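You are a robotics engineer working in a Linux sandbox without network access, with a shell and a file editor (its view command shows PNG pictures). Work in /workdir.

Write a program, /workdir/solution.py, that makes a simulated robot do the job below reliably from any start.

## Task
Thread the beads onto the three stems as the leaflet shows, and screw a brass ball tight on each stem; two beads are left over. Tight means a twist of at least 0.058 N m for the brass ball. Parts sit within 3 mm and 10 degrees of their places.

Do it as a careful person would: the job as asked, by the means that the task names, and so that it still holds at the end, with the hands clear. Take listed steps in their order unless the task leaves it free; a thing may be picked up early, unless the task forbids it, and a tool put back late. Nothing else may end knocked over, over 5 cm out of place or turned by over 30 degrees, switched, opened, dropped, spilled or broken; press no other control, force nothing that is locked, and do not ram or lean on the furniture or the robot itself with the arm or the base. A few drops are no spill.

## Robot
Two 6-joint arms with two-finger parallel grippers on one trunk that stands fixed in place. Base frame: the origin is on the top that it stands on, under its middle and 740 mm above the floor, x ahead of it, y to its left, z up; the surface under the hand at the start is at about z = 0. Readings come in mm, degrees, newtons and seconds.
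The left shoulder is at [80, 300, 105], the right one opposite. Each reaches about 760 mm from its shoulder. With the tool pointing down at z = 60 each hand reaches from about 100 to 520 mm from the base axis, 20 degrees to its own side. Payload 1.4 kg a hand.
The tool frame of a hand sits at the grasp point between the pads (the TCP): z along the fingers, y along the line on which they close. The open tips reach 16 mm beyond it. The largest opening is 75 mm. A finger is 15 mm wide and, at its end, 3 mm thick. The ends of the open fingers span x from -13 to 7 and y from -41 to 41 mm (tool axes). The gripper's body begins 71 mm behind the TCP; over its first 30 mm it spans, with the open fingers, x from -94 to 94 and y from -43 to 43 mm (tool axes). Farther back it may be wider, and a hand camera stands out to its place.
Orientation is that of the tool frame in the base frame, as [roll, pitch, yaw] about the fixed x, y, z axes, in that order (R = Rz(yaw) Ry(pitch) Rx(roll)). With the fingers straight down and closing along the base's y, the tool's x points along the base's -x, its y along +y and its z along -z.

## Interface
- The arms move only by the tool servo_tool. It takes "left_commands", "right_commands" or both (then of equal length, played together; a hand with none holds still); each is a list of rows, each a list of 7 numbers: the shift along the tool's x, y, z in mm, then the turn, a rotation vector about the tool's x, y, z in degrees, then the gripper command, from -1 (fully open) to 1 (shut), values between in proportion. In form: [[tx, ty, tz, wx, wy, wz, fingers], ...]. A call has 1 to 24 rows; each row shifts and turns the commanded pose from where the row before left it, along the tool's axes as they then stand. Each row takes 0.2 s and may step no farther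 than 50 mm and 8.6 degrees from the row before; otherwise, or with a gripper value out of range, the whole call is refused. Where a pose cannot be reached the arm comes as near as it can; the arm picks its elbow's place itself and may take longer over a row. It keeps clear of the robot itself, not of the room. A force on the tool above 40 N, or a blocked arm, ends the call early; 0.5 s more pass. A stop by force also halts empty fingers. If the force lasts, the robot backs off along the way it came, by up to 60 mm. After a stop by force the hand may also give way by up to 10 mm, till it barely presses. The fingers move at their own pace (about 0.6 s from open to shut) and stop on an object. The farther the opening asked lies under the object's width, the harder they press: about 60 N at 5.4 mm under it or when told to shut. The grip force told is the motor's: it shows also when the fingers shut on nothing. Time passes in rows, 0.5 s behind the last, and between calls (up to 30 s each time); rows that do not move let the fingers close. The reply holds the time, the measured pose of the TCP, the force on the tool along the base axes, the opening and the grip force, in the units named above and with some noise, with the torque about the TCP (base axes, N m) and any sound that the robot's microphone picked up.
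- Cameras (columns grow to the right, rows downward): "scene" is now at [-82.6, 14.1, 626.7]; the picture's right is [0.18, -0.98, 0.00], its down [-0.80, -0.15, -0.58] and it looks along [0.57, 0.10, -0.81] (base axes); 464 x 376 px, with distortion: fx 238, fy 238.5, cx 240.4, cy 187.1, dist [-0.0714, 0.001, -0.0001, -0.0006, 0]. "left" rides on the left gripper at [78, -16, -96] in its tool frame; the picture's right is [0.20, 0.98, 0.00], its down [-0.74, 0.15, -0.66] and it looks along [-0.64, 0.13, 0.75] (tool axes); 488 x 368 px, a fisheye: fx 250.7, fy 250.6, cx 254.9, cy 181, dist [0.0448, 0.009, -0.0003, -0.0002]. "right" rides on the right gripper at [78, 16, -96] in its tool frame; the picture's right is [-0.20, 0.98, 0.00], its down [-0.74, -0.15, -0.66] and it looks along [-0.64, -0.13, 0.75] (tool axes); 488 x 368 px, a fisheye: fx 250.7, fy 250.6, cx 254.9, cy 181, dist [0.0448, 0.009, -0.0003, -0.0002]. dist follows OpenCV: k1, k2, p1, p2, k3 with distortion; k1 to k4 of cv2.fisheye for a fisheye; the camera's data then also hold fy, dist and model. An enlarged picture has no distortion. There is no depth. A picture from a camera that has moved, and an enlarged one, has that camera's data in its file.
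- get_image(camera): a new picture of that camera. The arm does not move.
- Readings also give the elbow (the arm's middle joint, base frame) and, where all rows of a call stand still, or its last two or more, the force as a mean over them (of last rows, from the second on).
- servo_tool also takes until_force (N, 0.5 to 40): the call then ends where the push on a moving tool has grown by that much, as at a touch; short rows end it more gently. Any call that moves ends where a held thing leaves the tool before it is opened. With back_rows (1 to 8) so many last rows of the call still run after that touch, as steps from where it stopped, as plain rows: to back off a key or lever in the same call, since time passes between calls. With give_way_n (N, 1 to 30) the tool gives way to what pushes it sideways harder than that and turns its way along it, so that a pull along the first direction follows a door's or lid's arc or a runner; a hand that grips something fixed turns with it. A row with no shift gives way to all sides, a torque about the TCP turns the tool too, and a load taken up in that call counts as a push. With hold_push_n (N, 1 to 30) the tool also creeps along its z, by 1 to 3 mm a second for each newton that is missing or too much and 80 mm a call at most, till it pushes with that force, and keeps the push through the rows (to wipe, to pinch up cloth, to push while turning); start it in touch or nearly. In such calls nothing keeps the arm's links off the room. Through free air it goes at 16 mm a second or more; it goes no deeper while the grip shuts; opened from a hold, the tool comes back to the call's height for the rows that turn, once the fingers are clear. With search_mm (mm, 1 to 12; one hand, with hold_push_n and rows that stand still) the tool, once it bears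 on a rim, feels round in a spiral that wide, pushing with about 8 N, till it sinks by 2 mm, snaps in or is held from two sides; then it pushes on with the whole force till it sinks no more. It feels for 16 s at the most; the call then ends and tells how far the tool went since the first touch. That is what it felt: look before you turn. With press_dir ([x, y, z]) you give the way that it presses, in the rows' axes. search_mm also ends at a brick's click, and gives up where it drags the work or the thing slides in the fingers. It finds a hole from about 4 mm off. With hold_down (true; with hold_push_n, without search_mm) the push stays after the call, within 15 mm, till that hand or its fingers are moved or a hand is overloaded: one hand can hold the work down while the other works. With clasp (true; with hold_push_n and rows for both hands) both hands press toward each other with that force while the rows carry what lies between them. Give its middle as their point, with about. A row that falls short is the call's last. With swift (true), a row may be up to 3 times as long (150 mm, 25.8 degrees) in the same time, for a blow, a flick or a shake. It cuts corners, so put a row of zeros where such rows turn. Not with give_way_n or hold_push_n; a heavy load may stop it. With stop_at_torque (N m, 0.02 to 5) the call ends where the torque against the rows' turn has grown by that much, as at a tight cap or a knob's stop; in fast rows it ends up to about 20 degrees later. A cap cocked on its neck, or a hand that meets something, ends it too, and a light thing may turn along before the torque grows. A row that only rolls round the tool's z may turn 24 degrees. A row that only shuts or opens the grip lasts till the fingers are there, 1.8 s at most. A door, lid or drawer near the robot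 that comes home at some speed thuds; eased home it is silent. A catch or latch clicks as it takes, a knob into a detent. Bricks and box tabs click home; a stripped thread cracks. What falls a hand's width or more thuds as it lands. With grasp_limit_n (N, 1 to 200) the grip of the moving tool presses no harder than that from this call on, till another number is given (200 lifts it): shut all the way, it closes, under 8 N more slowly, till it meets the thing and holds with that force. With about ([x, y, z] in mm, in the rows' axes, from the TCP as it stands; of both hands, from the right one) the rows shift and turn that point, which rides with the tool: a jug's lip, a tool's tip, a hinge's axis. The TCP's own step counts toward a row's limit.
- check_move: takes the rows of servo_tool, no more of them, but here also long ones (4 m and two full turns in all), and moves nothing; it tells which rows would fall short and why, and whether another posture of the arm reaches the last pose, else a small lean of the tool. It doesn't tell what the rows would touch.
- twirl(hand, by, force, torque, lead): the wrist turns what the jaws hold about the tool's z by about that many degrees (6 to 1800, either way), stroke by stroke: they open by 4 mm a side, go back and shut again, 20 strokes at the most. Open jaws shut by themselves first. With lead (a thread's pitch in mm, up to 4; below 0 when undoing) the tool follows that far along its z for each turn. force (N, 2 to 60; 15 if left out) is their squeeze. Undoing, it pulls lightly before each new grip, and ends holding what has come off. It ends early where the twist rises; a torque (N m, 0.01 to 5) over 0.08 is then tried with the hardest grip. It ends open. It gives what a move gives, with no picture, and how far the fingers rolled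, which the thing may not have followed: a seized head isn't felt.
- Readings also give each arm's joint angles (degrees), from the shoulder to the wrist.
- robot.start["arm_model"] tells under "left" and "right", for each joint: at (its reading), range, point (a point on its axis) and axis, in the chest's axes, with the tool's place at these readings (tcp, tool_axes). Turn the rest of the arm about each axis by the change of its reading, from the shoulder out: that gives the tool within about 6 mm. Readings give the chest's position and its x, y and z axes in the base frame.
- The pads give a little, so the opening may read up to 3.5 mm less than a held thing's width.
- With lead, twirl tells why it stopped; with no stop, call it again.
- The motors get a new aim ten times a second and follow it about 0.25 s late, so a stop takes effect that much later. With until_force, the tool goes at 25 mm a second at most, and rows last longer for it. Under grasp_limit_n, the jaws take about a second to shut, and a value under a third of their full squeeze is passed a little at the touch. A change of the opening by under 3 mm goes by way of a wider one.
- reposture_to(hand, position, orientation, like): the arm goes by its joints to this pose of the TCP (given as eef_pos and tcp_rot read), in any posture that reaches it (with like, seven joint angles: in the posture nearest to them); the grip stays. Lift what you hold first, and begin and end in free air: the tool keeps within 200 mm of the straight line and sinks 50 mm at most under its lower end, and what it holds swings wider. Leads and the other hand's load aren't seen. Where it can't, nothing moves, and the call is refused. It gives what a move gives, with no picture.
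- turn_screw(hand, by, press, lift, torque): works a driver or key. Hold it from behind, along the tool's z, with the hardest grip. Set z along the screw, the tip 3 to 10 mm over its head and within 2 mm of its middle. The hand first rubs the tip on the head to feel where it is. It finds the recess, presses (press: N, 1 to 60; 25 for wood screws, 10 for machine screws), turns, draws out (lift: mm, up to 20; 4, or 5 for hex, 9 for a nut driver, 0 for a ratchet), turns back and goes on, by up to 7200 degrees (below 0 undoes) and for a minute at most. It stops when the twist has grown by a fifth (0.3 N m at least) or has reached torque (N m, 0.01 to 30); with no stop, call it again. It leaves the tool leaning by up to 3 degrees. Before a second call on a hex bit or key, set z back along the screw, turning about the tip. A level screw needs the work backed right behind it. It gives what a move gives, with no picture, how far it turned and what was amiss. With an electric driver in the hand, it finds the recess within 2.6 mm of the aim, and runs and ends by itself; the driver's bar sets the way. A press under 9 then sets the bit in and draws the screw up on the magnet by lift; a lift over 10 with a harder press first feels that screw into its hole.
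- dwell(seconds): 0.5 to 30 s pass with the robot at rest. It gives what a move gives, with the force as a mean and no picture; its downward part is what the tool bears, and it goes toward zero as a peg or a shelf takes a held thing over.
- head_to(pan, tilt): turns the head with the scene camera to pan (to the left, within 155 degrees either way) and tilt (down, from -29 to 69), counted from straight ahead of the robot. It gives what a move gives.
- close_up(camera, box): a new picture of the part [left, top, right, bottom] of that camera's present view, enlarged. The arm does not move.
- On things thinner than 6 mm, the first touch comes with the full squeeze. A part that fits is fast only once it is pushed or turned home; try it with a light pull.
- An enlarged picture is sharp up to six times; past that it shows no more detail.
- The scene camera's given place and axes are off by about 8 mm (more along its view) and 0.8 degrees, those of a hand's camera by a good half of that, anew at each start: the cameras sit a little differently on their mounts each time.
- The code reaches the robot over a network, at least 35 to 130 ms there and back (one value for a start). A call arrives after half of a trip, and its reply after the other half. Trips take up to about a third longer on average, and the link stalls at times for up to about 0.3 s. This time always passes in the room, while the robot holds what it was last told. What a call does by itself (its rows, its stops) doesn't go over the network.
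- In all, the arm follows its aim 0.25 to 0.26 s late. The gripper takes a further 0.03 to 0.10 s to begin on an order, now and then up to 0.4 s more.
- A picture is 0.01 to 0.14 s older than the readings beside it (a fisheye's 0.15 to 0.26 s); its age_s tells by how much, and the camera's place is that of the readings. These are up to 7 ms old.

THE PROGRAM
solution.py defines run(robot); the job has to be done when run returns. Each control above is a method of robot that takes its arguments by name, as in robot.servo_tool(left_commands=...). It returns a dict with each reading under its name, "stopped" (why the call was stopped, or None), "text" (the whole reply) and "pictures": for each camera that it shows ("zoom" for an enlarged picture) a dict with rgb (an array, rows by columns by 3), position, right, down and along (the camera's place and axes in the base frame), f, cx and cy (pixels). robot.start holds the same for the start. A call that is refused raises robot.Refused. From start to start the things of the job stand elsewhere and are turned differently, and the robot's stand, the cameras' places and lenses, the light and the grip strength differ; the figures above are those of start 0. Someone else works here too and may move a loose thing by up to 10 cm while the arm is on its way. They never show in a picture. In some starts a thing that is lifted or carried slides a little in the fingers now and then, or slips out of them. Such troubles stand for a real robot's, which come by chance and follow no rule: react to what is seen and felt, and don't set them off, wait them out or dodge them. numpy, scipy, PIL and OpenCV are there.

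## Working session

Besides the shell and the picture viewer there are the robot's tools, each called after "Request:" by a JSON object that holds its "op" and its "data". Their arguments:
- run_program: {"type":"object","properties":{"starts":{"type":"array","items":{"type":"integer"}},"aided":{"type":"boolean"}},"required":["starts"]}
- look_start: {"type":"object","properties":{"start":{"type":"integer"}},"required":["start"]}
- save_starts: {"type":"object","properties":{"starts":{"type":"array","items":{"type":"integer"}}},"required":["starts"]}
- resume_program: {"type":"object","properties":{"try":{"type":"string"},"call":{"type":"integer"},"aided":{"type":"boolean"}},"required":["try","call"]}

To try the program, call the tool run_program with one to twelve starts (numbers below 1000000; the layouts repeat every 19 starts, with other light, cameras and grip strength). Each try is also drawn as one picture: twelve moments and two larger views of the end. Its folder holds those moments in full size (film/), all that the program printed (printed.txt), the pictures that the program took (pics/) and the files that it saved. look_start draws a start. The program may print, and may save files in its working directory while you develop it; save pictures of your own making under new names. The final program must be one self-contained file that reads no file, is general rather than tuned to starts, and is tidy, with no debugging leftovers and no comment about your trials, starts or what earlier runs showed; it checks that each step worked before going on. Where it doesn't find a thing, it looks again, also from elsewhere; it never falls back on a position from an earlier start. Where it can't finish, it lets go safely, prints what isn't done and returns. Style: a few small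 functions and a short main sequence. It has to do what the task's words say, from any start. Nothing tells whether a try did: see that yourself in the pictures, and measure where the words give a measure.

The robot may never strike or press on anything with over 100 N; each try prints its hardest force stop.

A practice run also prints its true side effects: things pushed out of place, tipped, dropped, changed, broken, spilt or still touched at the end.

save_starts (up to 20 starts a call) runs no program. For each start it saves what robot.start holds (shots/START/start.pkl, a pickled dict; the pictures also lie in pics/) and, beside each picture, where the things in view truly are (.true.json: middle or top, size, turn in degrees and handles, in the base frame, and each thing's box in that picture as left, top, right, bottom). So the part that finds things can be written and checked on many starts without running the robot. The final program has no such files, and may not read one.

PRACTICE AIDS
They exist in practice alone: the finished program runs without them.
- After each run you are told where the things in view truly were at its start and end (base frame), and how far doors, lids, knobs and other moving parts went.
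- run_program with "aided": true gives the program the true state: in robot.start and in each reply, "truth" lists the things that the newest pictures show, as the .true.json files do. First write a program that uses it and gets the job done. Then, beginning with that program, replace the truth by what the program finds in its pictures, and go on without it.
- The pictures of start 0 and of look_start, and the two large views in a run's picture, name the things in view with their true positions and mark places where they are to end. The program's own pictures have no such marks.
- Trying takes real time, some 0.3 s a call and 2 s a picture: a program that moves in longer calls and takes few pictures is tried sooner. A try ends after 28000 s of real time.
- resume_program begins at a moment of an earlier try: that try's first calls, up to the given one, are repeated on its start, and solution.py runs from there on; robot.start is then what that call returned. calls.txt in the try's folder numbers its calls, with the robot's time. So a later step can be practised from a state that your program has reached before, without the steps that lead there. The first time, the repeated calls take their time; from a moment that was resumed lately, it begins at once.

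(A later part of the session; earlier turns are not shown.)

```bash
cd /workdir && ls && wc -l src/* && cat build.py && cat dev/state.py dev/m1.py
```

```text
base.py
basefits.pkl
basefits2.pkl
build.py
data.py
dev
devlog.py
ed.py
first.pkl
fitbase0.py
fitbase1.py
fitbase2.py
fits
fric.pkl
kin.py
kinfit.py
lay.py
layouts.pkl
load.py
mkresume.py
mont.py
pics
runs
sb.py
shots
solution.py
src
src_bak1
src_bak2
start0
survey.pkl
t_big.py
t_cal.py
t_drift.py
t_finger.py
t_fric.py
t_fric2.py
t_fric3.py
t_ik.py
t_joint.py
t_looks.py
t_mask.py
t_moves.py
t_near.py
t_noise.py
t_p2.py
t_plan.py
t_prof.py
t_rec.py
t_stroke.py
t_sur.py
t_tip.py
t_vert.py
t_x.py
tip.npy
v
   73 src/a_geom.py
  133 src/b_track.py
  170 src/c_arm.py
   78 src/d_see.py
  177 src/e_things.py
  157 src/f_survey.py
  202 src/g_plan.py
  107 src/h_move.py
  130 src/i_look.py
  262 src/j_job.py
 1489 total
"""python3 build.py [dev/main.py]  -> solution.py (dev build with a dev main + recorder, or the final build)"""
import sys,glob,re
def source(dev=True):
    s=''.join(open(f).read() for f in sorted(glob.glob('/workdir/src/*.py')))
    if not dev: s=''.join(l for l in s.splitlines(True) if '#DEV' not in l)
    return s
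if __name__=='__main__':
    if sys.argv[1:]==['final']: s=source(False)
    else: s=source()+'\nnp.set_printoptions(precision=2,suppress=True,linewidth=200)\n'+''.join(open(f).read() for f in sys.argv[1:])+open('devlog.py').read()
    compile(s,'solution.py','exec');open('solution.py','w').write(s);print(len(s.splitlines()),'lines')
import pickle,base64
W={'n':0}
def dump_state(arms,table,tag,**extra):
    d=dict(n=REC.n,arms=[{**{k:getattr(a,k) for k in ('errors','spread','aim','grip','q','width')},'held':a.held and (a.held.kind,a.held.pose)} for a in arms],
        table={k:getattr(table,k) for k in ('base','board','leaflet','eye')},stacks=[[(t.kind,t.pose) for t in s] for s in table.stacks],
        sightings=[[(t.kind,t.pose,t.score) for t in s] for s in table.sightings],base0=table.board,**extra)
    import os;os.makedirs('states',exist_ok=True);pickle.dump(d,open(f'states/{tag}.pkl','wb'))
def STEP(arms,table,step,what,again):
    W['table']=table;W['n']+=not again;tag=f"{W['n']-2}_{again}"
    print('STEP',tag,step.__name__,what,'t',max(a.reply['time'] for a in arms),'call',REC.n,_t.strftime('%H:%M:%S'));dump_state(arms,table,tag)
    W['fails']=W.get('fails',0)+bool(again)
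    if W['fails']>W.get('most',99): raise RuntimeError('too many setbacks')
def true_place(kind,near):
    B0=W['table'].board;b=B0[:3,3];B=np.array([min((315,265),key=lambda x:abs(x-b[0])),min((55,5,-45,-95,-145),key=lambda y:abs(y-b[1])),0.])
    T=[(apply(B0,np.array(t['centre'])-B+3.5*UP*(kind==BALL)),t) for t in REC.truth if t['name'].startswith(' '.join(kind))]
    T=[t for t in T if norm(t[0]-near)<25]
    return T[0] if T else (None,None)
def CHECK(arm,thing,what,prior):
    F=arm.tool() if what=='hand' else np.eye(4);at=apply(F,thing.centre);t,full=true_place(thing.kind,at);way=unit(at-arm.camera()[:3,3]);tb=W['table']
    pickle.dump(dict(what=what,n=REC.n,side=arm.side,kind=thing.kind,pose=thing.pose,score=thing.score,truth=t,full=full,q=arm.q,tool=arm.tool(),errors=arm.errors,width=arm.width,prior=(prior.kind,prior.pose),shown=len(SHOWN),base=tb.base,board=tb.board),open('looks.pkl','ab'))
    if t is None: return
    d=(t-at)@way;print('   TRUE',what,thing.kind,'depth',round(d,1),'across',t-at-d*way,'tilt',full['tilt'],round(angle((F@thing.pose)[:3,2],UP)))
W['most']=10
def CUT(steps): return steps[:16]
```

```bash
cd /workdir && cat src/a_* src/b_* src/c_*
```

```text
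import contextlib
import itertools
from collections import namedtuple

import cv2
import numpy as np
from numpy.linalg import inv, norm
from scipy.optimize import linear_sum_assignment
from scipy.spatial.transform import Rotation

X, Y, UP = np.eye(3)


# ---------------------------------------------------------------- geometry

def unit(v):
    return v / np.maximum(norm(v, axis=-1, keepdims=True), 1e-9)


def turn(degrees):
    """Rotation matrices of rotation vectors in degrees."""
    return Rotation.from_rotvec(np.array(degrees, float), degrees=True).as_matrix()


def rotvec(rotation):
    return Rotation.from_matrix(rotation.reshape(-1, 3, 3)).as_rotvec(degrees=True).reshape(rotation.shape[:-1])


def frame(position=(0, 0, 0), rotation=np.eye(3)):
    pose = np.zeros(np.broadcast_shapes(np.shape(position)[:-1], rotation.shape[:-2]) + (4, 4))
    pose[..., :3, :3], pose[..., :3, 3], pose[..., 3, 3] = rotation, position, 1
    return pose


def apply(pose, points):
    return np.asarray(points) @ np.swapaxes(pose[..., :3, :3], -1, -2) + (pose[:3, 3] if pose.ndim == 2 else pose[..., None, :3, 3])


def shifted(pose, by):
    return frame(by) @ pose


def angle(a, b):
    return np.degrees(np.arccos(np.clip((unit(a) * unit(b)).sum(-1), -1, 1)))


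def swing(a, b):
    """The shortest rotation that takes direction a to direction b."""
    return turn(unit(np.cross(a, b) + 1e-8 * X) * angle(a, b)[..., None])


def lathe(profile, n=48):
    """Points of a solid of revolution about z; profile holds (radius, z) pairs."""
    a = np.linspace(0, 2 * np.pi, n, endpoint=False)
    return np.vstack([np.c_[r * np.cos(a), r * np.sin(a), np.full(n, z)] for r, z in profile])


def arc(radius, height, start=-90, stop=90, n=25, centre=(0, 0)):
    a = np.radians(np.linspace(start, stop, n))
    return np.c_[radius * np.cos(a), height * np.sin(a)] + centre


def grid(*values):
    return np.array(list(itertools.product(*values)), float)


def rounded(corners, radius):
    return (np.asarray(corners, float)[:, None] + lathe(arc(radius, radius, n=7), 12)).reshape(-1, 3)


def jacobian(function, x, step=1e-3):
    y = function(x)
    return np.column_stack([(function(x + step * e) - y) / step for e in np.eye(len(x))])


# ---------------------------------------------------------------- pictures

def camera_pose(picture):
    axes = np.column_stack([picture["right"], picture["down"], picture["along"]])
    return frame(picture["position"], Rotation.from_matrix(axes).as_matrix())


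def project(picture, points):
    """Pixels of points that are given in the camera's frame."""
    x, y, z = np.moveaxis(np.asarray(points, float), -1, 0)
    side = np.maximum(np.hypot(x, y), 1e-9)
    if picture.get("model") == "fisheye":
        a = np.arctan2(side, z)
        scale = a * np.polyval([*picture["dist"][::-1], 1], a * a) / side
    else:
        z = np.maximum(z, 1)
        k1, k2 = picture.get("dist", (0, 0))[:2]
        scale = np.polyval([k2, k1, 1], np.minimum(side / z, 1.6) ** 2) / z
    return np.stack([picture["cx"] + picture["f"] * x * scale,
                     picture["cy"] + picture.get("fy", picture["f"]) * y * scale], -1)


def sample(image, pixels):
    pixels = pixels.astype(np.float32)
    return cv2.remap(image, pixels[..., 0], pixels[..., 1], cv2.INTER_LINEAR, borderMode=cv2.BORDER_REPLICATE)


def log_colours(picture, blur=0.8):
    return cv2.GaussianBlur(np.log(picture["rgb"].astype(np.float32) + 12), (0, 0), blur)


def cover(picture, solids):
    """Mask of the pixels that these convex solids (points in the camera's frame) take up."""
    mask = np.zeros(picture["rgb"].shape[:2], np.uint8)
    for points in solids:
        cv2.fillConvexPoly(mask, cv2.convexHull(np.clip(project(picture, points), -9000, 9000).astype(np.int32)), 1)
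    return mask


def outline(picture, points, pose, hidden, spacing):
    """Visible samples along a convex solid's silhouette: their places on it, pixels and outward normals."""
    pixels = project(picture, apply(pose, points))
    a = cv2.convexHull(pixels.astype(np.float32), returnPoints=False).ravel()
    b = np.roll(a, -1)
    sides = pixels[b] - pixels[a]
    lengths = np.linalg.norm(sides, axis=1)
    ends = np.cumsum(lengths)
    at = np.arange(spacing / 2, ends[-1], max(spacing, ends[-1] / 400))
    k = np.searchsorted(ends, at)
    places = points[b[k]] + ((ends[k] - at) / lengths[k])[:, None] * (points[a[k]] - points[b[k]])
    pixels = project(picture, apply(pose, places))
    column, row = np.round(pixels).astype(int).T
    seen = (column > 2) & (row > 2) & (column < hidden.shape[1] - 3) & (row < hidden.shape[0] - 3)
    seen[seen] = hidden[row[seen], column[seen]] == 0
    return places[seen], pixels[seen], unit(sides[k] @ [[0, -1], [1, 0]])[seen]


def edge_strength(image, pixels, normals, offsets, step):
    """How clear an edge lies at these offsets along the normals; step(inside, outside) rates two colours."""
    def colours(shift):
        line = pixels[:, None] + normals[:, None] * (offsets + shift)[:, None]
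        along = (normals @ [[0, 1], [-1, 0]])[:, None]
        return sum(sample(image, line + s * along) for s in (-2, 0, 2)) / 3
    return step(colours(-0.75), colours(0.75))


def darker(inside, outside):
    return np.maximum((outside - inside).mean(-1), 0)


def differs(inside, outside):
    return np.linalg.norm(outside - inside, axis=-1) * 0.6


def best_guess(strength, offsets, slopes, spread):
    """Annealed random search for the change of state that lays most samples on edges."""
    rng = np.random.default_rng(0)
    mean, rows = np.zeros(len(spread)), np.arange(len(strength))
    for _ in range(8):
        guesses = rng.multivariate_normal(mean, spread, 500, method="eigh")
        moves = guesses @ slopes.T
        width = max(0.25 * np.median(moves.std(0)) / (offsets[1] - offsets[0]), 0.5)
        soft = cv2.GaussianBlur(strength, (0, 1), width)
        scores = soft[rows, np.clip(np.searchsorted(offsets, moves), 0, len(offsets) - 1)].sum(1)
        best = guesses[np.argsort(-scores)[:40]]
        mean, spread = best.mean(0), 0.8 * np.cov(best.T) + 0.2 * spread
    return mean


def track(picture, solids, place, state, spread, reaches, spacing=5):
    """Fit a state so that the silhouettes of solids lie on the picture's edges.

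    solids holds (points, step) pairs; place(state, masks) gives their poses in the camera's frame and,
    with masks, also what hides each. state and spread are the prior's mean and covariance.
    Returns the new state, its covariance and, for each solid, the share of its outline that was found.
    """
    image, start, stiffness = log_colours(picture), state, np.linalg.inv(spread)
    for reach in reaches:
        poses, masks = place(state, True)
        lines = [outline(picture, s[0], p, m, spacing) for s, p, m in zip(solids, poses, masks)]
        owner = np.concatenate([np.full(len(line[0]), i) for i, line in enumerate(lines)])
        if len(owner) < 10:
            return start, spread, np.zeros(len(solids))
        pixels, normals = (np.vstack([line[k] for line in lines]) for k in (1, 2))
        offsets = np.arange(-reach, reach + 0.01, 0.25 if reach < 10 else 0.5)
        strength = np.vstack([edge_strength(image, *line[1:], offsets, s[1]) for s, line in zip(solids, lines) if len(line[0])])

        def moves(x):
            now = np.vstack([project(picture, apply(p, line[0])) for p, line in zip(place(x, False), lines)])
            return ((now - pixels) * normals).sum(1)
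        slopes = jacobian(moves, state)
        if reach > 4:
            limit = np.linalg.inv(stiffness + slopes.T @ slopes / len(slopes) * (3 / reach) ** 2)
            state = state + best_guess(np.float32(strength / (strength + 0.08)), offsets, slopes, limit)
            continue
        peak = np.clip(strength.argmax(1), 1, len(offsets) - 2)
        before, top, after = (strength[np.arange(len(peak)), peak + k] for k in (-1, 0, 1))
        found = offsets[peak] + 0.125 * np.clip((after - before) / np.maximum(2 * top - before - after, 1e-6), -1, 1)
        trust = (top >= np.maximum(before, after)) * np.minimum(top / 0.06, 1) ** 2
        change = np.zeros(len(state))
        for _ in range(6):
            misfit = found - slopes @ change
            weights = trust / (1 + (misfit / (0.25 * reach)) ** 2)
            information = stiffness + slopes.T * weights @ slopes
            change = np.linalg.solve(information, slopes.T @ (weights * found) - stiffness @ (state - start))
        state = state + change
    good = (np.abs(misfit) < 1.2) * (trust > 0.1)
    if DEBUG is not None: DEBUG[:] = [pixels + normals * (slopes @ change)[:, None], good]  #DEV
    return state, np.linalg.inv(information), np.array([good[owner == i].mean() if (owner == i).sum() > 20 else np.nan for i in range(len(solids))])
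DEBUG = []  #DEV



# ---------------------------------------------------------------- arms

BAND = np.array([0.36, 0, 0.96, 0.85, 0.68, 0.67])  # degrees by which friction makes each joint trail its aim
BAND_BY_REACH, SAG_BY_REACH = np.array([[0, 1.02, 0, 0, 0, 0], [0, 0.14, 0.18, 0, 0, 0]]) / 300  # the same for each mm of reach
JOINTS = [0, 1, 3, 4, 5, 6]
OFFSETS, PLAY, FOOT, MOUNT_SHIFT, MOUNT_TURN = slice(0, 6), slice(6, 12), slice(12, 15), slice(15, 18), slice(18, 21)
ERROR_SIGMAS = np.r_[[2.0] * 6, [0.15] * 6, 8, 8, 1.5, [4.0] * 3, [0.5] * 3]
ERROR_DRIFT = np.r_[0.05, [0] * 11, 0.3, 0.3, [0] * 7]  # from one look at the base to the next


def leaning(yaw, lean):
    """Tool orientations whose fingers lean from straight down toward the heading yaw, the camera beneath them."""
    return turn(np.multiply.outer(yaw, UP)) @ turn(np.multiply.outer(180 - np.asarray(lean), Y))


class Arm:
    """One arm: its kinematics, the errors of its readings as learnt from its camera, and its moves."""

    def __init__(self, robot, side):
        self.robot, self.side = robot, side
        model, chest = robot.start["arm_model"][side], np.array(robot.start["chest position"])
        self.zero, self.limits, axes, points = (np.array(model[k], float)[JOINTS] for k in ("at", "range", "axis", "point"))
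        self.axes, self.points = unit(axes), points + chest
        self.twists = np.zeros((6, 4, 4))
        self.twists[:, :3, :3] = np.cross(np.eye(3), self.axes[:, None])
        self.twists[:, :3, 3] = np.cross(self.points, self.axes)
        self.tool_at_zero = frame(model["tcp"] + chest, turn(rotvec(np.transpose(model["tool_axes"]))))
        self.read(robot.start)
        self.aim, self.grip, self.held = self.q, -1.0, None
        self.lens = robot.start["pictures"][side]
        self.nominal_mount = inv(self.forward(self.q)) @ camera_pose(self.lens)
        self.errors, self.spread = np.zeros(len(ERROR_SIGMAS)), np.diag(ERROR_SIGMAS ** 2)

    def links(self, q):
        a = np.radians(q - self.zero)[..., None, None]
        steps = np.eye(4) + np.sin(a) * self.twists + (1 - np.cos(a)) * (self.twists @ self.twists)
        return np.stack(list(itertools.accumulate(np.moveaxis(steps, -3, 0), np.matmul)), -3)

    def forward(self, q):
        return self.links(q)[..., -1, :, :] @ self.tool_at_zero

    def slopes(self, q):
        """The tool's shift in mm and turn in degrees for one degree of each joint."""
        links = self.links(q)
        axes = (links[..., :3, :3] @ self.axes[:, :, None])[..., 0]
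        points = (links[..., :3, :3] @ self.points[:, :, None])[..., 0] + links[..., :3, 3]
        arms = (links[..., -1:, :, :] @ self.tool_at_zero)[..., :3, 3] - points
        return np.swapaxes(np.concatenate([np.radians(np.cross(axes, arms)), axes], -1), -1, -2)

    def inverse(self, poses, q, rounds=20):
        """Joints near q for tool poses, and whether they reach them."""
        weights = np.r_[1, 1, 1, 3, 3, 3]
        for _ in range(rounds):
            now, slopes = self.forward(q), self.slopes(q) * weights[:, None]
            miss = weights * np.concatenate([(poses - now)[..., :3, 3], rotvec((poses @ inv(now))[..., :3, :3])], -1)
            across = np.swapaxes(slopes, -1, -2)
            step = np.linalg.solve(across @ slopes + 0.01 * np.eye(6), across @ miss[..., None])[..., 0]
            q = q + step / np.maximum(np.abs(step).max(-1, keepdims=True) / 25, 1)
            if np.abs(miss).max() < 0.01:
                break
        return q, np.abs(miss).max(-1) < 0.1

    def tool(self, q=None, errors=None):
        """Where the tool truly is, as far as the errors are known."""
        q, errors = self.q if q is None else q, self.errors if errors is None else errors
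        return shifted(self.forward(q + errors[OFFSETS] + errors[PLAY]), errors[FOOT])

    def mount(self, errors=None):
        errors = self.errors if errors is None else errors
        return self.nominal_mount @ frame(errors[MOUNT_SHIFT], turn(errors[MOUNT_TURN]))

    def camera(self, errors=None):
        return self.tool(errors=errors) @ self.mount(errors)

    def joints_for(self, poses, near=None):
        """Joint readings at which the tool truly has these poses, and their margin to the joints' limits."""
        offsets = self.errors[OFFSETS] + self.errors[PLAY]
        if near is None:
            way = poses[..., :3, 3] - 100 * poses[..., :3, 2] - self.points[0]
            near = np.array([0, 25, 75, 50, 90, 0]) + np.multiply.outer(np.degrees(np.arctan2(way[..., 1], way[..., 0])) * self.axes[0, 2], np.eye(6)[0])
        q, reached = self.inverse(shifted(poses, -self.errors[FOOT]), near + offsets)
        q = q - offsets
        return q, np.where(reached, np.minimum(q - self.limits[:, 0], self.limits[:, 1] - q).min(-1), -99)

    def limbs(self):
        """Convex solids around the upper arm, the forearm and the hand."""
        joints = [apply(link, point) for link, point in zip(self.links(self.q), self.points)] + [self.tool()[:3, 3]]
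        return [rounded(joints[first:last], radius) for first, last, radius in ((0, 2, 50), (1, 3, 50), (2, 4, 55), (3, 7, 75))]

    def read(self, reply):
        q = np.array(reply[self.side + "_joint angles"])[JOINTS]
        self.q = q + np.linalg.pinv(self.slopes(q)[:3]) @ (reply[self.side + "_eef_pos"] - self.forward(q)[:3, 3])
        self.width, self.force = reply[self.side + "_width"], np.array(reply[self.side + "_ft_force"])
        self.reply = reply  #DEV

    def rows(self, aims):
        """Rows through these joint aims, rounded as the robot takes them, and the commanded pose in which they end."""
        pose, rows = self.forward(self.aim), []
        for goal in self.forward(np.array(aims)):
            step = inv(pose) @ goal
            rows.append([*step[:3, 3].round(1), *rotvec(step[:3, :3]).round(2), self.grip])
            pose = pose @ frame(rows[-1][:3], turn(rows[-1][3:6]))
        return np.array(rows), pose

    def can_follow(self, waypoints):
        """Whether the robot can go through these joint waypoints without meeting itself."""
        aims = np.linspace([self.aim, *waypoints[:-1]], waypoints, 24 // len(waypoints) + 1, axis=1)[:, 1:].reshape(-1, 6)
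        text = self.robot.check_move(**{self.side + "_commands": self.rows(aims)[0].tolist()})["text"]
        if "every row" not in text: print("   check_move", text[:200])  #DEV
        return "fall short" not in text

    def aim_here(self):
        """Make the robot's commanded pose the present one."""
        pose, like = self.forward(self.q), np.insert(self.q, 2, 0).tolist()
        orientation = Rotation.from_matrix(pose[:3, :3]).as_euler("xyz", degrees=True).tolist()
        with contextlib.suppress(self.robot.Refused):
            reply = self.robot.reposture_to(hand=self.side, position=pose[:3, 3].tolist(), orientation=orientation, like=like)
            self.aim = self.q
            self.read(reply)

    def send(self, aims, **options):
        """Play one row for each set of joint aims; returns why the robot stopped early, if it did."""
        rows, end = self.rows(aims)
        for first in range(0, len(rows), 24):
            reply = self.robot.servo_tool(**{self.side + "_commands": rows[first:first + 24].tolist()}, **options)
            self.read(reply)
            if reply["stopped"]:
                print("   stopped:", reply["stopped"])  #DEV
                self.aim = self.q
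                self.aim_here()
                return reply["stopped"]
        self.aim = self.inverse(end, aims[-1])[0]

    def reach(self, tools):
        return norm((tools @ [0, 0, -100, 1])[..., :2] - self.points[0, :2], axis=-1)

    def lead(self, q, way):
        """How far the aims must lie ahead of the joints at q to move them this way (from -1 to 1)."""
        reach = self.reach(self.forward(q))
        return (BAND + reach * BAND_BY_REACH) * way - reach * SAG_BY_REACH

    def creep(self, step):
        """A small step of the joints; a joint that already pulls that way keeps its lead, which is just enough."""
        lag, lead = self.aim - self.q, self.lead(self.q, np.sign(step))
        lead = np.where(lag * np.sign(step) > 0.7 * np.abs(lead), lag, 0.85 * lead)
        return self.send(self.within_steps([np.where(np.abs(step) > 0.05, self.q + step + lead, self.aim)] * 4))

    def follow(self, waypoints, pace=40, rest=1, **options):
        """Go through joint waypoints at pace mm a row, each joint's aim leading by its friction band."""
        last, aims = self.q, []
        for goal in waypoints:
            fine = self.forward(np.linspace(last, goal, 21))
            steps = inv(fine[:-1]) @ fine[1:]
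            rows = 20 * max(norm(steps[:, :3, 3], axis=1).max() / pace, norm(rotvec(steps[:, :3, :3]), axis=1).max() / 7)
            lead = self.lead(goal, np.clip((goal - last) * len(waypoints) / 0.2, -1, 1))
            aims += list(np.linspace(last, goal, int(rows) + 2)[1:] + lead)
            last = goal
        return self.send(self.within_steps(aims + aims[-1:] * rest), **options)

    def within_steps(self, aims):
        """The same aims, with one put between any two that lie too far apart for a row."""
        rows = self.rows(aims)[0]
        parts = np.maximum(norm(rows[:, :3], axis=1) / 48, norm(rows[:, 3:6], axis=1) / 8.3).astype(int) + 1
        return [q for a, b, n in zip([self.aim, *aims], aims, parts) for q in np.linspace(a, b, n + 1)[1:]]

    def set_width(self, width, **options):
        self.grip = float(np.clip(1 - width / 37.5, -1, 1))
        return self.send([self.aim], **options)
```

```bash
cd /workdir && cat src/d_* src/e_* src/f_*
```

```text
# ---------------------------------------------------------------- what the cameras look for

STEM_TIPS = np.array([[0, 56, 133.5], [0, 0, 146], [0, -56, 116.5]])  # left, middle, right; in the base's frame
BOARD_TOP, BASE_TOP = 12, 36
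LEVELS = np.array([BASE_TOP, BOARD_TOP, 0])
SLAB = rounded(grid((-35.1, 35.1), (-87.6, 87.6), (BOARD_TOP + 2.4, BASE_TOP - 2.4)), 2.4)
RODS = [lathe([(1.9, BASE_TOP), (1.9, z - 1.5), (0.6, z)], 16) + [x, y, 0] for x, y, z in STEM_TIPS]


def fingertips(width):
    """The last 26 mm of both fingers, in the tool's frame."""
    corners = [(7, 0.2, 16), (7, 3.1, 16), (-4.2, 0.2, 16), (-4.2, 3.8, 16), (7, 0.2, 0), (-19.3, 0.2, 0),
               (7, 0.7, -10), (7, 7.8, -10), (-28.8, 0.7, -10), (-28.8, 8.5, -10)]
    return [(np.array(corners) + width / 2 * Y) * [1, side, 1] for side in (-1, 1)]


def finger_roots(width):
    corners = np.vstack([grid((9, -32), (-2, 9), [-7]), grid((9, -95), (-2, 30), [-70])])
    return [(corners + width / 2 * Y) * [1, side, 1] for side in (-1, 1)]


def close_up(robot, camera, lens, points):
    """An enlarged picture of points that are given in the camera's frame."""
    pixels = project(lens, points)
    size = lens["rgb"].shape[1::-1]
    low, high = np.clip(pixels.min(0), 0, np.subtract(size, 30)), np.clip(pixels.max(0), 30, size)
    return robot.close_up(camera=camera, box=[int(v) for v in (*low, *high)])["pictures"]["zoom"]


def hand_picture(arm, points, margin):
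    """An enlarged picture of points in the room."""
    return close_up(arm.robot, arm.side, arm.lens, apply(inv(arm.camera()), rounded(points, margin)))


def finger_mask(arm, picture, tips=True):
    solids = finger_roots(arm.width) + (fingertips(arm.width) if tips else [])
    return cv2.dilate(cover(picture, [apply(inv(arm.mount()), s) for s in solids]), np.ones((7, 7)))


def calibrate_mount(arm):
    """Learn how the hand's camera sits on the gripper from the fingertips' outlines."""
    picture = hand_picture(arm, apply(arm.tool(), grid([0], (-arm.width / 2, arm.width / 2), [8])), 14)

    def place(errors, masks):
        poses = [inv(arm.mount(errors))] * 2
        return (poses, [cover(picture, [apply(poses[0], s) for s in finger_roots(arm.width)])] * 2) if masks else poses
    errors, spread, found = track(picture, [(s, darker) for s in fingertips(arm.width)], place, arm.errors, arm.spread, (70, 25, 8, 3, 2))
    show(picture, "mount", found, errors[15:])  #DEV
    if found.min() > 0.5:
        spread[MOUNT_SHIFT, MOUNT_SHIFT] += 0.4 ** 2 * np.eye(3)
        arm.errors, arm.spread = errors, spread
    return found.min() > 0.5


def calibrate_on_base(arm, base, reaches=(20, 8, 3, 2), hiding=()):
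    """Learn the errors of the arm's readings from the outline of the base and its stems."""
    picture = hand_picture(arm, apply(base, np.vstack([SLAB[::84], STEM_TIPS])), 10 + reaches[0] / 2)
    hidden = finger_mask(arm, picture) | cover(picture, [apply(inv(arm.camera()), points) for points in hiding])
    errors, spread = arm.errors.copy(), arm.spread + np.diag(ERROR_DRIFT ** 2)
    errors[PLAY] = spread[PLAY] = spread[:, PLAY] = 0
    spread[PLAY, PLAY] = np.diag(ERROR_SIGMAS[PLAY] ** 2)

    def place(errors, masks):
        poses = [inv(arm.camera(errors)) @ base] * 4
        return (poses, [hidden] * 4) if masks else poses
    errors, spread, found = track(picture, [(SLAB, darker)] + [(rod, differs) for rod in RODS], place, errors, spread, reaches)
    show(picture, "base", found, arm.tool(errors=errors)[:3, 3] - arm.tool()[:3, 3])  #DEV
    fits = found[0] > (0.45 if (found[1:] > 0.6).any() else 0.7) and not (found[1:] < 0.25).any()
    if fits:
        arm.errors, arm.spread = errors, spread
    return fits
SHOWN = []  #DEV
def show(picture, tag, *values):  #DEV
    import os; os.makedirs("fits", exist_ok=True); im = picture["rgb"][..., ::-1].copy()  #DEV
    for u, g in zip(*DEBUG): cv2.circle(im, tuple(np.round(u * 16).astype(int)), 12, (0, 255, 0) if g else (0, 0, 255), -1, cv2.LINE_AA, 4)  #DEV
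    DEBUG.clear(); SHOWN.append(tag); cv2.imwrite(f"fits/{len(SHOWN):03d}_{tag.replace(' ', '_')}.jpg", im); print("   fit", len(SHOWN), tag, *values)  #DEV


# ---------------------------------------------------------------- beads and balls

def bulge(radius, height, face, n=11):
    """Profile of a bead whose side is an ellipse's arc that ends in two flat faces of radius face."""
    reach = np.degrees(np.arccos(face / radius))
    return arc(radius, height / 2 / np.sin(np.radians(reach)), -reach, reach, n)


FACES = {"disc": 8.9, "round": 5.75, "barrel": 6.2, "double-cone": 5.5}  # radii of the flat ends
SOLIDS = {  # convex solids about the point to grip, z along the hole
    "disc": [lathe(bulge(12.3, 10.9, FACES["disc"]))],
    "round": [lathe(bulge(10.3, 17.4, FACES["round"], 15))],
    "barrel": [lathe(bulge(7.95, 24.9, FACES["barrel"], 7))],
    "double-cone": [lathe([(FACES["double-cone"], -9.4), (10.9, -2.6), (10.9, 2.6), (FACES["double-cone"], 9.4)])],
    "cube": [rounded(grid(*[(-6.7, 6.7)] * 3), 1.2)],
    "ball": [lathe(arc(8.9, 8.9, n=19)), lathe([(6.8, -15.9), (6.8, -8.8)])],
}
POINTS = {shape: np.vstack(solids) for shape, solids in SOLIDS.items()}
BOTTOM, TOP = ({shape: side * (side * points[:, 2]).max() for shape, points in POINTS.items()} for side in (-1, 1))
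WIDTHS = {shape: 2 * points[:, 0].max() for shape, points in POINTS.items()}
THREADED = {"disc": 12, "round": 14, "barrel": 16, "double-cone": 14, "cube": 14, "ball": 4}  # mm of stem inside a part when it is let go
RINGS = {shape: [] if shape == "ball" else [(lathe([(2.6, top - 1)]), darker), (lathe([(3.6, top)]), differs)]
         + ([(lathe([(FACES[shape], top)]), differs)] if shape in FACES else []) for shape, top in TOP.items()}
BALL = ("brass", "ball")
STACKS = [  # the leaflet's beads for the left, middle and right stem, from the bottom up
    [("orange", "disc"), ("teal", "round"), ("yellow", "barrel"), ("white", "round"), ("red", "double-cone")],
    [("blue", "barrel"), ("white", "cube"), ("red", "round"), ("teal", "barrel"), ("yellow", "double-cone")],
    [("teal", "disc"), ("blue", "cube"), ("yellow", "round"), ("white", "disc"), ("orange", "round")],
]
KIT = sum(STACKS, []) + [BALL] * 3 + [("teal", "double-cone"), ("red", "barrel")]


def kinds_like(colour):
    """The parts that a patch of this colour may be; brass mirrors yellow or orange."""
    return [kind for kind in KIT if kind[0] == colour or kind == BALL and colour in ("yellow", "orange")]


class Thing:
    def __init__(self, kind, pose, score=0):
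        self.kind, self.shape, self.pose, self.score = kind, kind[1], pose, score

    @property
    def centre(self):
        return self.pose[:3, 3]

    def extent(self, way):
        return (POINTS[self.shape] @ self.pose[:3, :3].T @ way).max()

    def settle(self):
        """Rest a thing that was seen nearly level on the nearest surface; returns how far above it it was seen."""
        up = self.pose[2, :3]
        leanings = np.abs(up) if self.shape == "cube" else np.r_[norm(up[:2]), norm(up[:2]), abs(up[2]) + (self.shape == "ball")]
        self.pose = self.pose @ frame(rotation=swing(up * (leanings > 0.2), up))
        rise = min(self.centre[2] - self.extent(-UP) - LEVELS, key=abs)
        self.pose = shifted(self.pose, -rise * UP)
        return rise


def resting_turns(shape):
    """Orientations in which a thing may lie, the upright ones first."""
    if shape == "cube":
        return np.array([turn(yaw * UP) @ turn(90 * side) for side in (0 * X, X, Y) for yaw in range(0, 90, 6)])
    tilts = (83,) if shape == "ball" else range(15, 91, 15)
    return np.array([np.eye(3)] + [turn(yaw * UP) @ turn(tilt * Y) for tilt in tilts for yaw in np.arange(0, 360, 12 / np.sin(np.radians(tilt)))])


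RESTING = {shape: resting_turns(shape) for shape in SOLIDS}


def resting_poses(shape, eye, places, levels):
    """Poses in which a thing may rest on one of these levels, in line with one of these places as seen from eye."""
    lifts = -(POINTS[shape] @ RESTING[shape][:, 2].T).min(0)[:, None]
    return np.vstack([frame(eye + (place - eye) * (level + lifts - eye[2]) / (place - eye)[2], RESTING[shape]) for place in places for level in levels])


def colour_masks(picture, scale):
    """For each colour, the pixels that show it; scale is in pixels a mm."""
    red, green, blue = np.moveaxis(log_colours(picture, max(0.7, 0.2 * scale)), -1, 0)
    u, v = red - green, blue - green
    around = cv2.medianBlur(np.ascontiguousarray(picture["rgb"][..., 2]), min(int(55 * scale), 254) | 1)
    warm = u > 0.42 - 0.1 * np.minimum(v + 0.5, 0)
    return {"blue": v > 0.28, "teal": (u < -0.2) & (v <= 0.28), "red": warm & (v > -0.45 * u), "orange": warm & (v <= -0.45 * u),
            "yellow": ~warm & (v < -0.6), "white": (blue > np.log(around + 12.0) + 0.2) & (np.hypot(u, v + 0.05) < 0.27)}


def patches(mask, scale):
    """Middles of the bead-sized patches in a mask."""
    mask = cv2.morphologyEx(np.uint8(mask), cv2.MORPH_CLOSE, np.ones((int(1.5 * scale) | 1,) * 2))
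    cv2.drawContours(mask, cv2.findContours(mask, cv2.RETR_EXTERNAL, cv2.CHAIN_APPROX_NONE)[0], -1, 1, -1)
    depth = cv2.distanceTransform(np.pad(mask, 1), cv2.DIST_L2, 5)[1:-1, 1:-1]
    while depth.max() > 4 * scale:
        middle = np.array(np.unravel_index(depth.argmax(), depth.shape)[::-1], float)
        cv2.circle(depth, middle.astype(int), int(depth.max() + 9 * scale), 0, -1)
        yield middle


def ray(picture, pixels):
    """Directions, in the camera's frame and of unit depth, of an enlarged picture's pixels."""
    pixels = np.asarray(pixels, float)
    return np.concatenate([(pixels - [picture["cx"], picture["cy"]]) / picture["f"], np.ones_like(pixels[..., :1])], -1)


def on_plane(picture, camera, pixels, height):
    ways = ray(picture, pixels) @ camera[:3, :3].T
    return camera[:3, 3] + ways * (height - camera[2, 3]) / ways[..., 2:]


def features(shape, pose):
    """The outlines that a thing shows in this pose in the camera's frame: its silhouette and the rings of its near face."""
    facing = -pose[:3, 2] @ unit(pose[:3, 3])
    rings = [(ring * [1, 1, np.sign(facing)], step) for ring, step in RINGS[shape] if abs(facing) > 0.2]
    return [(solid, differs) for solid in SOLIDS[shape]] + rings


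def masks_for(picture, shape, pose, hidden, count):
    """What hides each outline; the ball's collar also lies behind its sphere."""
    return [hidden, hidden | cover(picture, [apply(pose, SOLIDS[shape][0])])] if shape == "ball" else [hidden] * count


def edge_maps(picture, blur):
    """For each of twelve directions, how clear an edge lies across it at each pixel, from 0 to 1."""
    slopes = np.stack(np.gradient(log_colours(picture, blur), axis=(1, 0)), -1)
    strength = np.moveaxis(norm(slopes @ np.float32(arc(1, 1, 0, 165, 12).T), axis=2), -1, 0) * blur
    shading = np.array([cv2.GaussianBlur(s, (0, 0), 3 * blur) for s in strength])
    strength = np.maximum(strength - np.maximum(np.roll(strength, 6, axis=0), shading), 0)
    return strength / (strength + 0.015)


def slide(picture, maps, hidden, shape, pose, spread):
    """Slide a thing's outlines over the edge maps as the spread of its place allows; returns the best pose and its score in mm of edge."""
    scale, reach = picture["f"] / pose[2, 3], maps.shape[-1] // 2
    solids = features(shape, pose)
    masks = masks_for(picture, shape, pose, hidden, len(solids))
    lines = [outline(picture, points, pose, mask, scale / (1 + (step is darker))) for (points, step), mask in zip(solids, masks)]
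    pixels, normals = (np.vstack([line[k] for line in lines]) for k in (1, 2))
    direction = np.round(np.degrees(np.arctan2(normals[:, 1], normals[:, 0])) / 15).astype(int) % 12
    slopes = scale * np.c_[np.eye(2), -pose[:2, 3] / pose[2, 3]]
    steps = np.indices(maps.shape[-2:]).reshape(2, -1)[::-1] - reach
    pulls = inv(slopes @ spread[:3, :3] @ slopes.T) @ steps
    scores = maps[(direction, *np.round(pixels).astype(int).T[::-1])].sum(0).ravel() - 0.15 * len(pixels) - (steps * pulls).sum(0) / 2
    return shifted(pose, spread[:3, :3] @ slopes.T @ pulls[:, scores.argmax()]), scores.max()


def refine(picture, hidden, shape, pose, spread):
    """Fit a thing's pose in the camera's frame to the picture's edges, which glossy rims shift alike over long stretches."""
    solids = features(shape, pose)

    def place(state, masks):
        now = frame(pose[:3, 3] + state[:3], turn(state[3:]) @ pose[:3, :3])
        return ([now] * len(solids), masks_for(picture, shape, now, hidden, len(solids))) if masks else [now] * len(solids)
    return place(track(picture, solids, place, np.zeros(6), spread / 50, (4, 3, 2), 4)[0], False)[0]


def recognise(picture, camera, hidden, guesses, sigmas):
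    """What the thing in a picture may be, likeliest first.

    guesses holds for each kind the poses that it may roughly have, the expected one first;
    sigmas tells how far it may lie from the best of them, in mm along and in degrees about each axis.
    """
    axes = np.kron(np.eye(2), camera[:3, :3].T)
    spread = axes * np.square(sigmas) @ axes.T
    scale = picture["f"] / (inv(camera) @ next(iter(guesses.values()))[0])[2, 3]
    reach = int(6 * scale)
    maps = np.pad(edge_maps(picture, max(0.7, 0.2 * scale)), [(0, 0), (reach, reach), (reach, reach)])
    maps = np.lib.stride_tricks.sliding_window_view(maps, (2 * reach + 1,) * 2, axis=(1, 2))
    things = []
    for kind, poses in guesses.items():
        tried = [slide(picture, maps, hidden, kind[1], pose, spread) for pose in inv(camera) @ poses]
        fits = []
        for pose, _ in tried[:1] + sorted(tried[1:], key=lambda t: -t[1])[:4]:
            pose = refine(picture, hidden, kind[1], slide(picture, maps, hidden, kind[1], pose, spread)[0], spread)
            score = slide(picture, maps[..., reach:reach + 1, reach:reach + 1], hidden, kind[1], pose, spread)[1]
            fits.append(Thing(kind, camera @ pose, score + 4 * (abs((camera @ pose)[:3, 2] @ poses[0, :3, 2]) > 0.98)))
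        things.append(max(fits, key=lambda thing: thing.score))
    return sorted(things, key=lambda thing: -thing.score)


# ---------------------------------------------------------------- the table as a whole

BASE_HALF, BOARD_HALF, BOARD_MIDDLE = np.array([37.5, 90]), np.array([130, 290]), 35 * X  # in the base's frame
PEGS = np.vstack([grid((-60, -7, 46), (-245, -190, -135, 135, 190, 245), [0]), grid([99], (-135, 135), [0])])
LEAFLET_LEAN = 28
ON_TABLE = (6, 6, 1.5, 20, 20, 20)  # mm and degrees by which a loose thing may differ from a guess at its pose
FAINT, CLEAR = 12, 20  # scores that a thing must reach in the scene camera's and in a hand camera's picture
PLAN_SCALE, PLAN_HEIGHT, PLAN_CORNER, PLAN_SIZE = 2, 18, np.array([590, 540]), (2160, 1080)


def plan_view(pictures, camera):
    """Enlarged pictures from one camera pose, joined as if that camera looked straight down; also what they miss."""
    cy, cx = PLAN_SCALE * (PLAN_CORNER - camera[:2, 3])
    plan = {"position": camera[:3, 3], "right": -Y, "down": -X, "along": -UP, "cx": cx, "cy": cy,
            "f": PLAN_SCALE * (camera[2, 3] - PLAN_HEIGHT), "rgb": np.zeros((*PLAN_SIZE[::-1], 3), np.uint8)}
    ways = ray(plan, np.moveaxis(np.indices(PLAN_SIZE[::-1])[::-1], 0, -1)) @ (inv(camera) @ camera_pose(plan))[:3, :3].T
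    missed = np.ones(PLAN_SIZE[::-1], np.uint8)
    for picture in pictures:
        pixels = project(picture, 1000 * ways)
        inside = ((pixels > 0) & (pixels < np.array(picture["rgb"].shape[1::-1]) - 1)).all(-1) & (missed > 0)
        plan["rgb"][inside], missed[inside] = sample(picture["rgb"], pixels)[inside], 0
    return plan, missed


def dark_block(plan):
    """The middle of the darkest patch of the base's size in the plan."""
    light = cv2.blur(log_colours(plan).mean(-1), (PLAN_SCALE * 180, PLAN_SCALE * 85))
    return min(grid(range(200, 440, 3), range(-250, 250, 3), [0]), key=lambda at: light[tuple(np.int32(PLAN_SCALE * (PLAN_CORNER - at[:2])))])


def fit_base(picture, camera, middle, hidden):
    """The base's pose, and the camera's pose corrected so that the base stands level on the table; None if it isn't there."""
    def base(state):
        return frame(middle * [1, 1, 0] + state[:3], turn(state[3:]))

    def place(state, masks):
        poses = [inv(camera) @ base(state)] * 4
        return (poses, [hidden] * 4) if masks else poses
    solids = [(SLAB, darker)] + [(rod, differs) for rod in RODS]
    state, _, found = track(picture, solids, place, np.zeros(6), np.diag([10, 10, 7, 0.8, 0.8, 8]) ** 2, (50, 20, 8, 3, 2))
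    show(picture, "scene base", found, state)  #DEV
    level = base(state * [1, 1, 0, 0, 0, 1])
    return (level, level @ inv(base(state)) @ camera) if found[0] > 0.6 else None


def leaflet_foot(plan, base):
    """The frame at the middle of the leaflet's lower edge, x pointing behind it."""
    places = on_plane(plan, camera_pose(plan), np.moveaxis(np.indices(PLAN_SIZE[::-1])[::-1], 0, -1), 0)
    local, colours = apply(inv(base), places), log_colours(plan)
    neutral = (colours[..., 2] - colours[..., 0] > -0.25) & (local[..., 0] > 180) & (np.abs(local[..., 1]) < 330) & plan["rgb"].any(-1)
    neutral = cv2.morphologyEx(np.uint8(neutral), cv2.MORPH_OPEN, np.ones((3, 40 * PLAN_SCALE)))
    columns = np.flatnonzero(neutral.any(0))
    if len(columns) < 200 * PLAN_SCALE:
        return base @ frame(200 * X)
    edge = places[len(neutral) - 1 - neutral[::-1, columns].argmax(0), columns]
    dx, dy, x, y = cv2.fitLine(np.float32(edge[:, :2]), cv2.DIST_L1, 0, 0.01, 0.01).ravel()
    edge = edge[np.abs((edge - [x, y, 0]) @ [dy, -dx, 0]) < 4]
    return frame(edge.mean(0) * [1, 1, 0], turn(np.degrees(np.arctan(-dx / dy)) * UP))


def cropped(picture, mask, middle, half):
    left, top = np.maximum(np.int32(middle) - half, 0)
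    part = np.s_[top:top + 2 * half, left:left + 2 * half]
    return {**picture, "rgb": picture["rgb"][part], "cx": picture["cx"] - left, "cy": picture["cy"] - top}, mask[part]


def prism(pose, half=(0, 0), radius=0, top=0):
    return inv(pose), np.array(half), radius, top


OWN_BODY = [prism(frame(), radius=55, top=700)] + [prism(frame([60, y, 0]), *size) for y in (-300, 300) for size in (((0, 0), 22, 150), ((36, 100), 3, 8))]


class Table:
    """What stands where: the base and its stacks, the board, the leaflet and the loose things."""

    def __init__(self):
        self.base = self.board = frame(300 * X)  # only to keep clear of, until they have been seen
        self.leaflet, self.eye = frame(500 * X), None
        self.stacks = [[], [], []]
        self.sightings = []  # for each loose thing, what it may be, likeliest first

    def surface(self, place):
        """The height of what a thing at this place stands on."""
        if (np.abs(apply(inv(self.base), place)[:2]) < BASE_HALF).all():
            return BASE_TOP
        return BOARD_TOP * (np.abs(apply(inv(self.board), place)[:2] - BOARD_MIDDLE[:2]) < BOARD_HALF).all()

    def tip(self, stem):
        return apply(self.base, STEM_TIPS[stem])

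    def stack_top(self, stem):
        return BASE_TOP + sum(TOP[thing.shape] - BOTTOM[thing.shape] for thing in self.stacks[stem])

    def next_place(self, stem, shape):
        """Where the next part for a stem belongs, in the base's frame."""
        return np.array([*STEM_TIPS[stem, :2], self.stack_top(stem) - BOTTOM[shape]])

    def threaded(self):
        return [apply(self.base @ thing.pose, POINTS[thing.shape]) for stack in self.stacks for thing in stack]

    def clearance(self, points, but=None):
        """How far points lie from the nearest obstacle, up to 25 mm; but is a loose thing or a stem's number to leave out."""
        prisms = [*OWN_BODY, prism(self.board @ frame(BOARD_MIDDLE), BOARD_HALF, 0.5, BOARD_TOP), prism(self.base, BASE_HALF, 3, BASE_TOP),
                  prism(self.leaflet @ frame(rotation=turn(LEAFLET_LEAN * Y)) @ frame(100 * X), (100, 225), 4, 320)]
        prisms += [prism(self.board @ frame(place), radius=4, top=BOARD_TOP + 9) for place in PEGS]
        prisms += [prism(self.base @ frame(STEM_TIPS[stem] * [1, 1, 0]), radius=15, top=max(STEM_TIPS[stem, 2], self.stack_top(stem)) + 2)
                   for stem in range(3) if stem != but]
        prisms += [prism(frame(s[0].centre), radius=15, top=s[0].extent(UP) + 2) for s in self.sightings if but not in s]
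        room = np.minimum(points[..., 2], 25)
        x, y, z = np.moveaxis(points, -1, 0).copy()
        for inverse, half, radius, top in prisms:
            near = np.abs(inverse[1, 0] * x + inverse[1, 1] * y + inverse[1, 3]) < half[1] + radius + 25
            near &= inverse[2, 0] * x + inverse[2, 1] * y + inverse[2, 2] * z + inverse[2, 3] < top + 25
            local = apply(inverse, points[near])
            beside = np.abs(local[:, :2]) - half
            beside = norm(np.maximum(beside, 0), axis=1) + np.minimum(beside.max(1), 0) - radius
            room[near] = np.minimum(room[near], np.maximum(beside, local[:, 2] - top))
        return room

    def note_things(self, plan, hidden):
        """Replace what is known of the loose things by what a plan shows, wherever it shows the table."""
        camera = camera_pose(plan)
        leaflet = apply(self.leaflet, grid((0, 300), (-240, 240), [0]))
        plate = apply(self.base, grid([-38], (-30, 30), (16, 32)))
        hidden = hidden | cover(plan, [apply(inv(camera), points) for points in (leaflet, plate, *self.threaded())])
        unclear = cv2.dilate(hidden, np.ones((12 * PLAN_SCALE,) * 2))
        self.sightings = [s for s in self.sightings if sample(unclear, project(plan, apply(inv(camera), [[s[0].centre]]))).any()]
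        for colour, mask in colour_masks(plan, PLAN_SCALE).items():
            for middle in patches(mask & (hidden == 0), PLAN_SCALE):
                level = next(z for z in LEVELS if self.surface(on_plane(plan, camera, middle, z + 10)) >= z)
                place = on_plane(plan, camera, middle, level)
                guesses = {kind: resting_poses(kind[1], camera[:3, 3], [place], [level]) for kind in kinds_like(colour)}
                picture, mask = cropped(plan, hidden, middle, 35 * PLAN_SCALE)
                self.add(recognise(picture, camera, mask, guesses, ON_TABLE))

    def loose(self, kind):
        """The loose things of a kind, by the likeliest match of all sightings to the parts that are left."""
        left = KIT.copy()
        for thing in sum(self.stacks, []):
            left.remove(thing.kind)
        options = [[next((t for t in s if t.kind == k), None) for s in self.sightings] for k in left]
        scores = np.array([[thing.score if thing else 0 for thing in row] for row in options])
        return [options[i][j] for i, j in zip(*linear_sum_assignment(-scores)) if left[i] == kind and scores[i, j] > FAINT]

    def forget(self, thing):
        self.sightings = [s for s in self.sightings if thing not in s]

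    def add(self, things):
        """Note a sighting; of two at one place the clearer one stays."""
        for thing in things:
            thing.settle()
        rivals = [s for s in self.sightings if norm((s[0].centre - things[0].centre)[:2]) < 13]
        if things[0].score > max([FAINT] + [s[0].score for s in rivals]):
            self.sightings = [s for s in self.sightings if s not in rivals] + [things]
```

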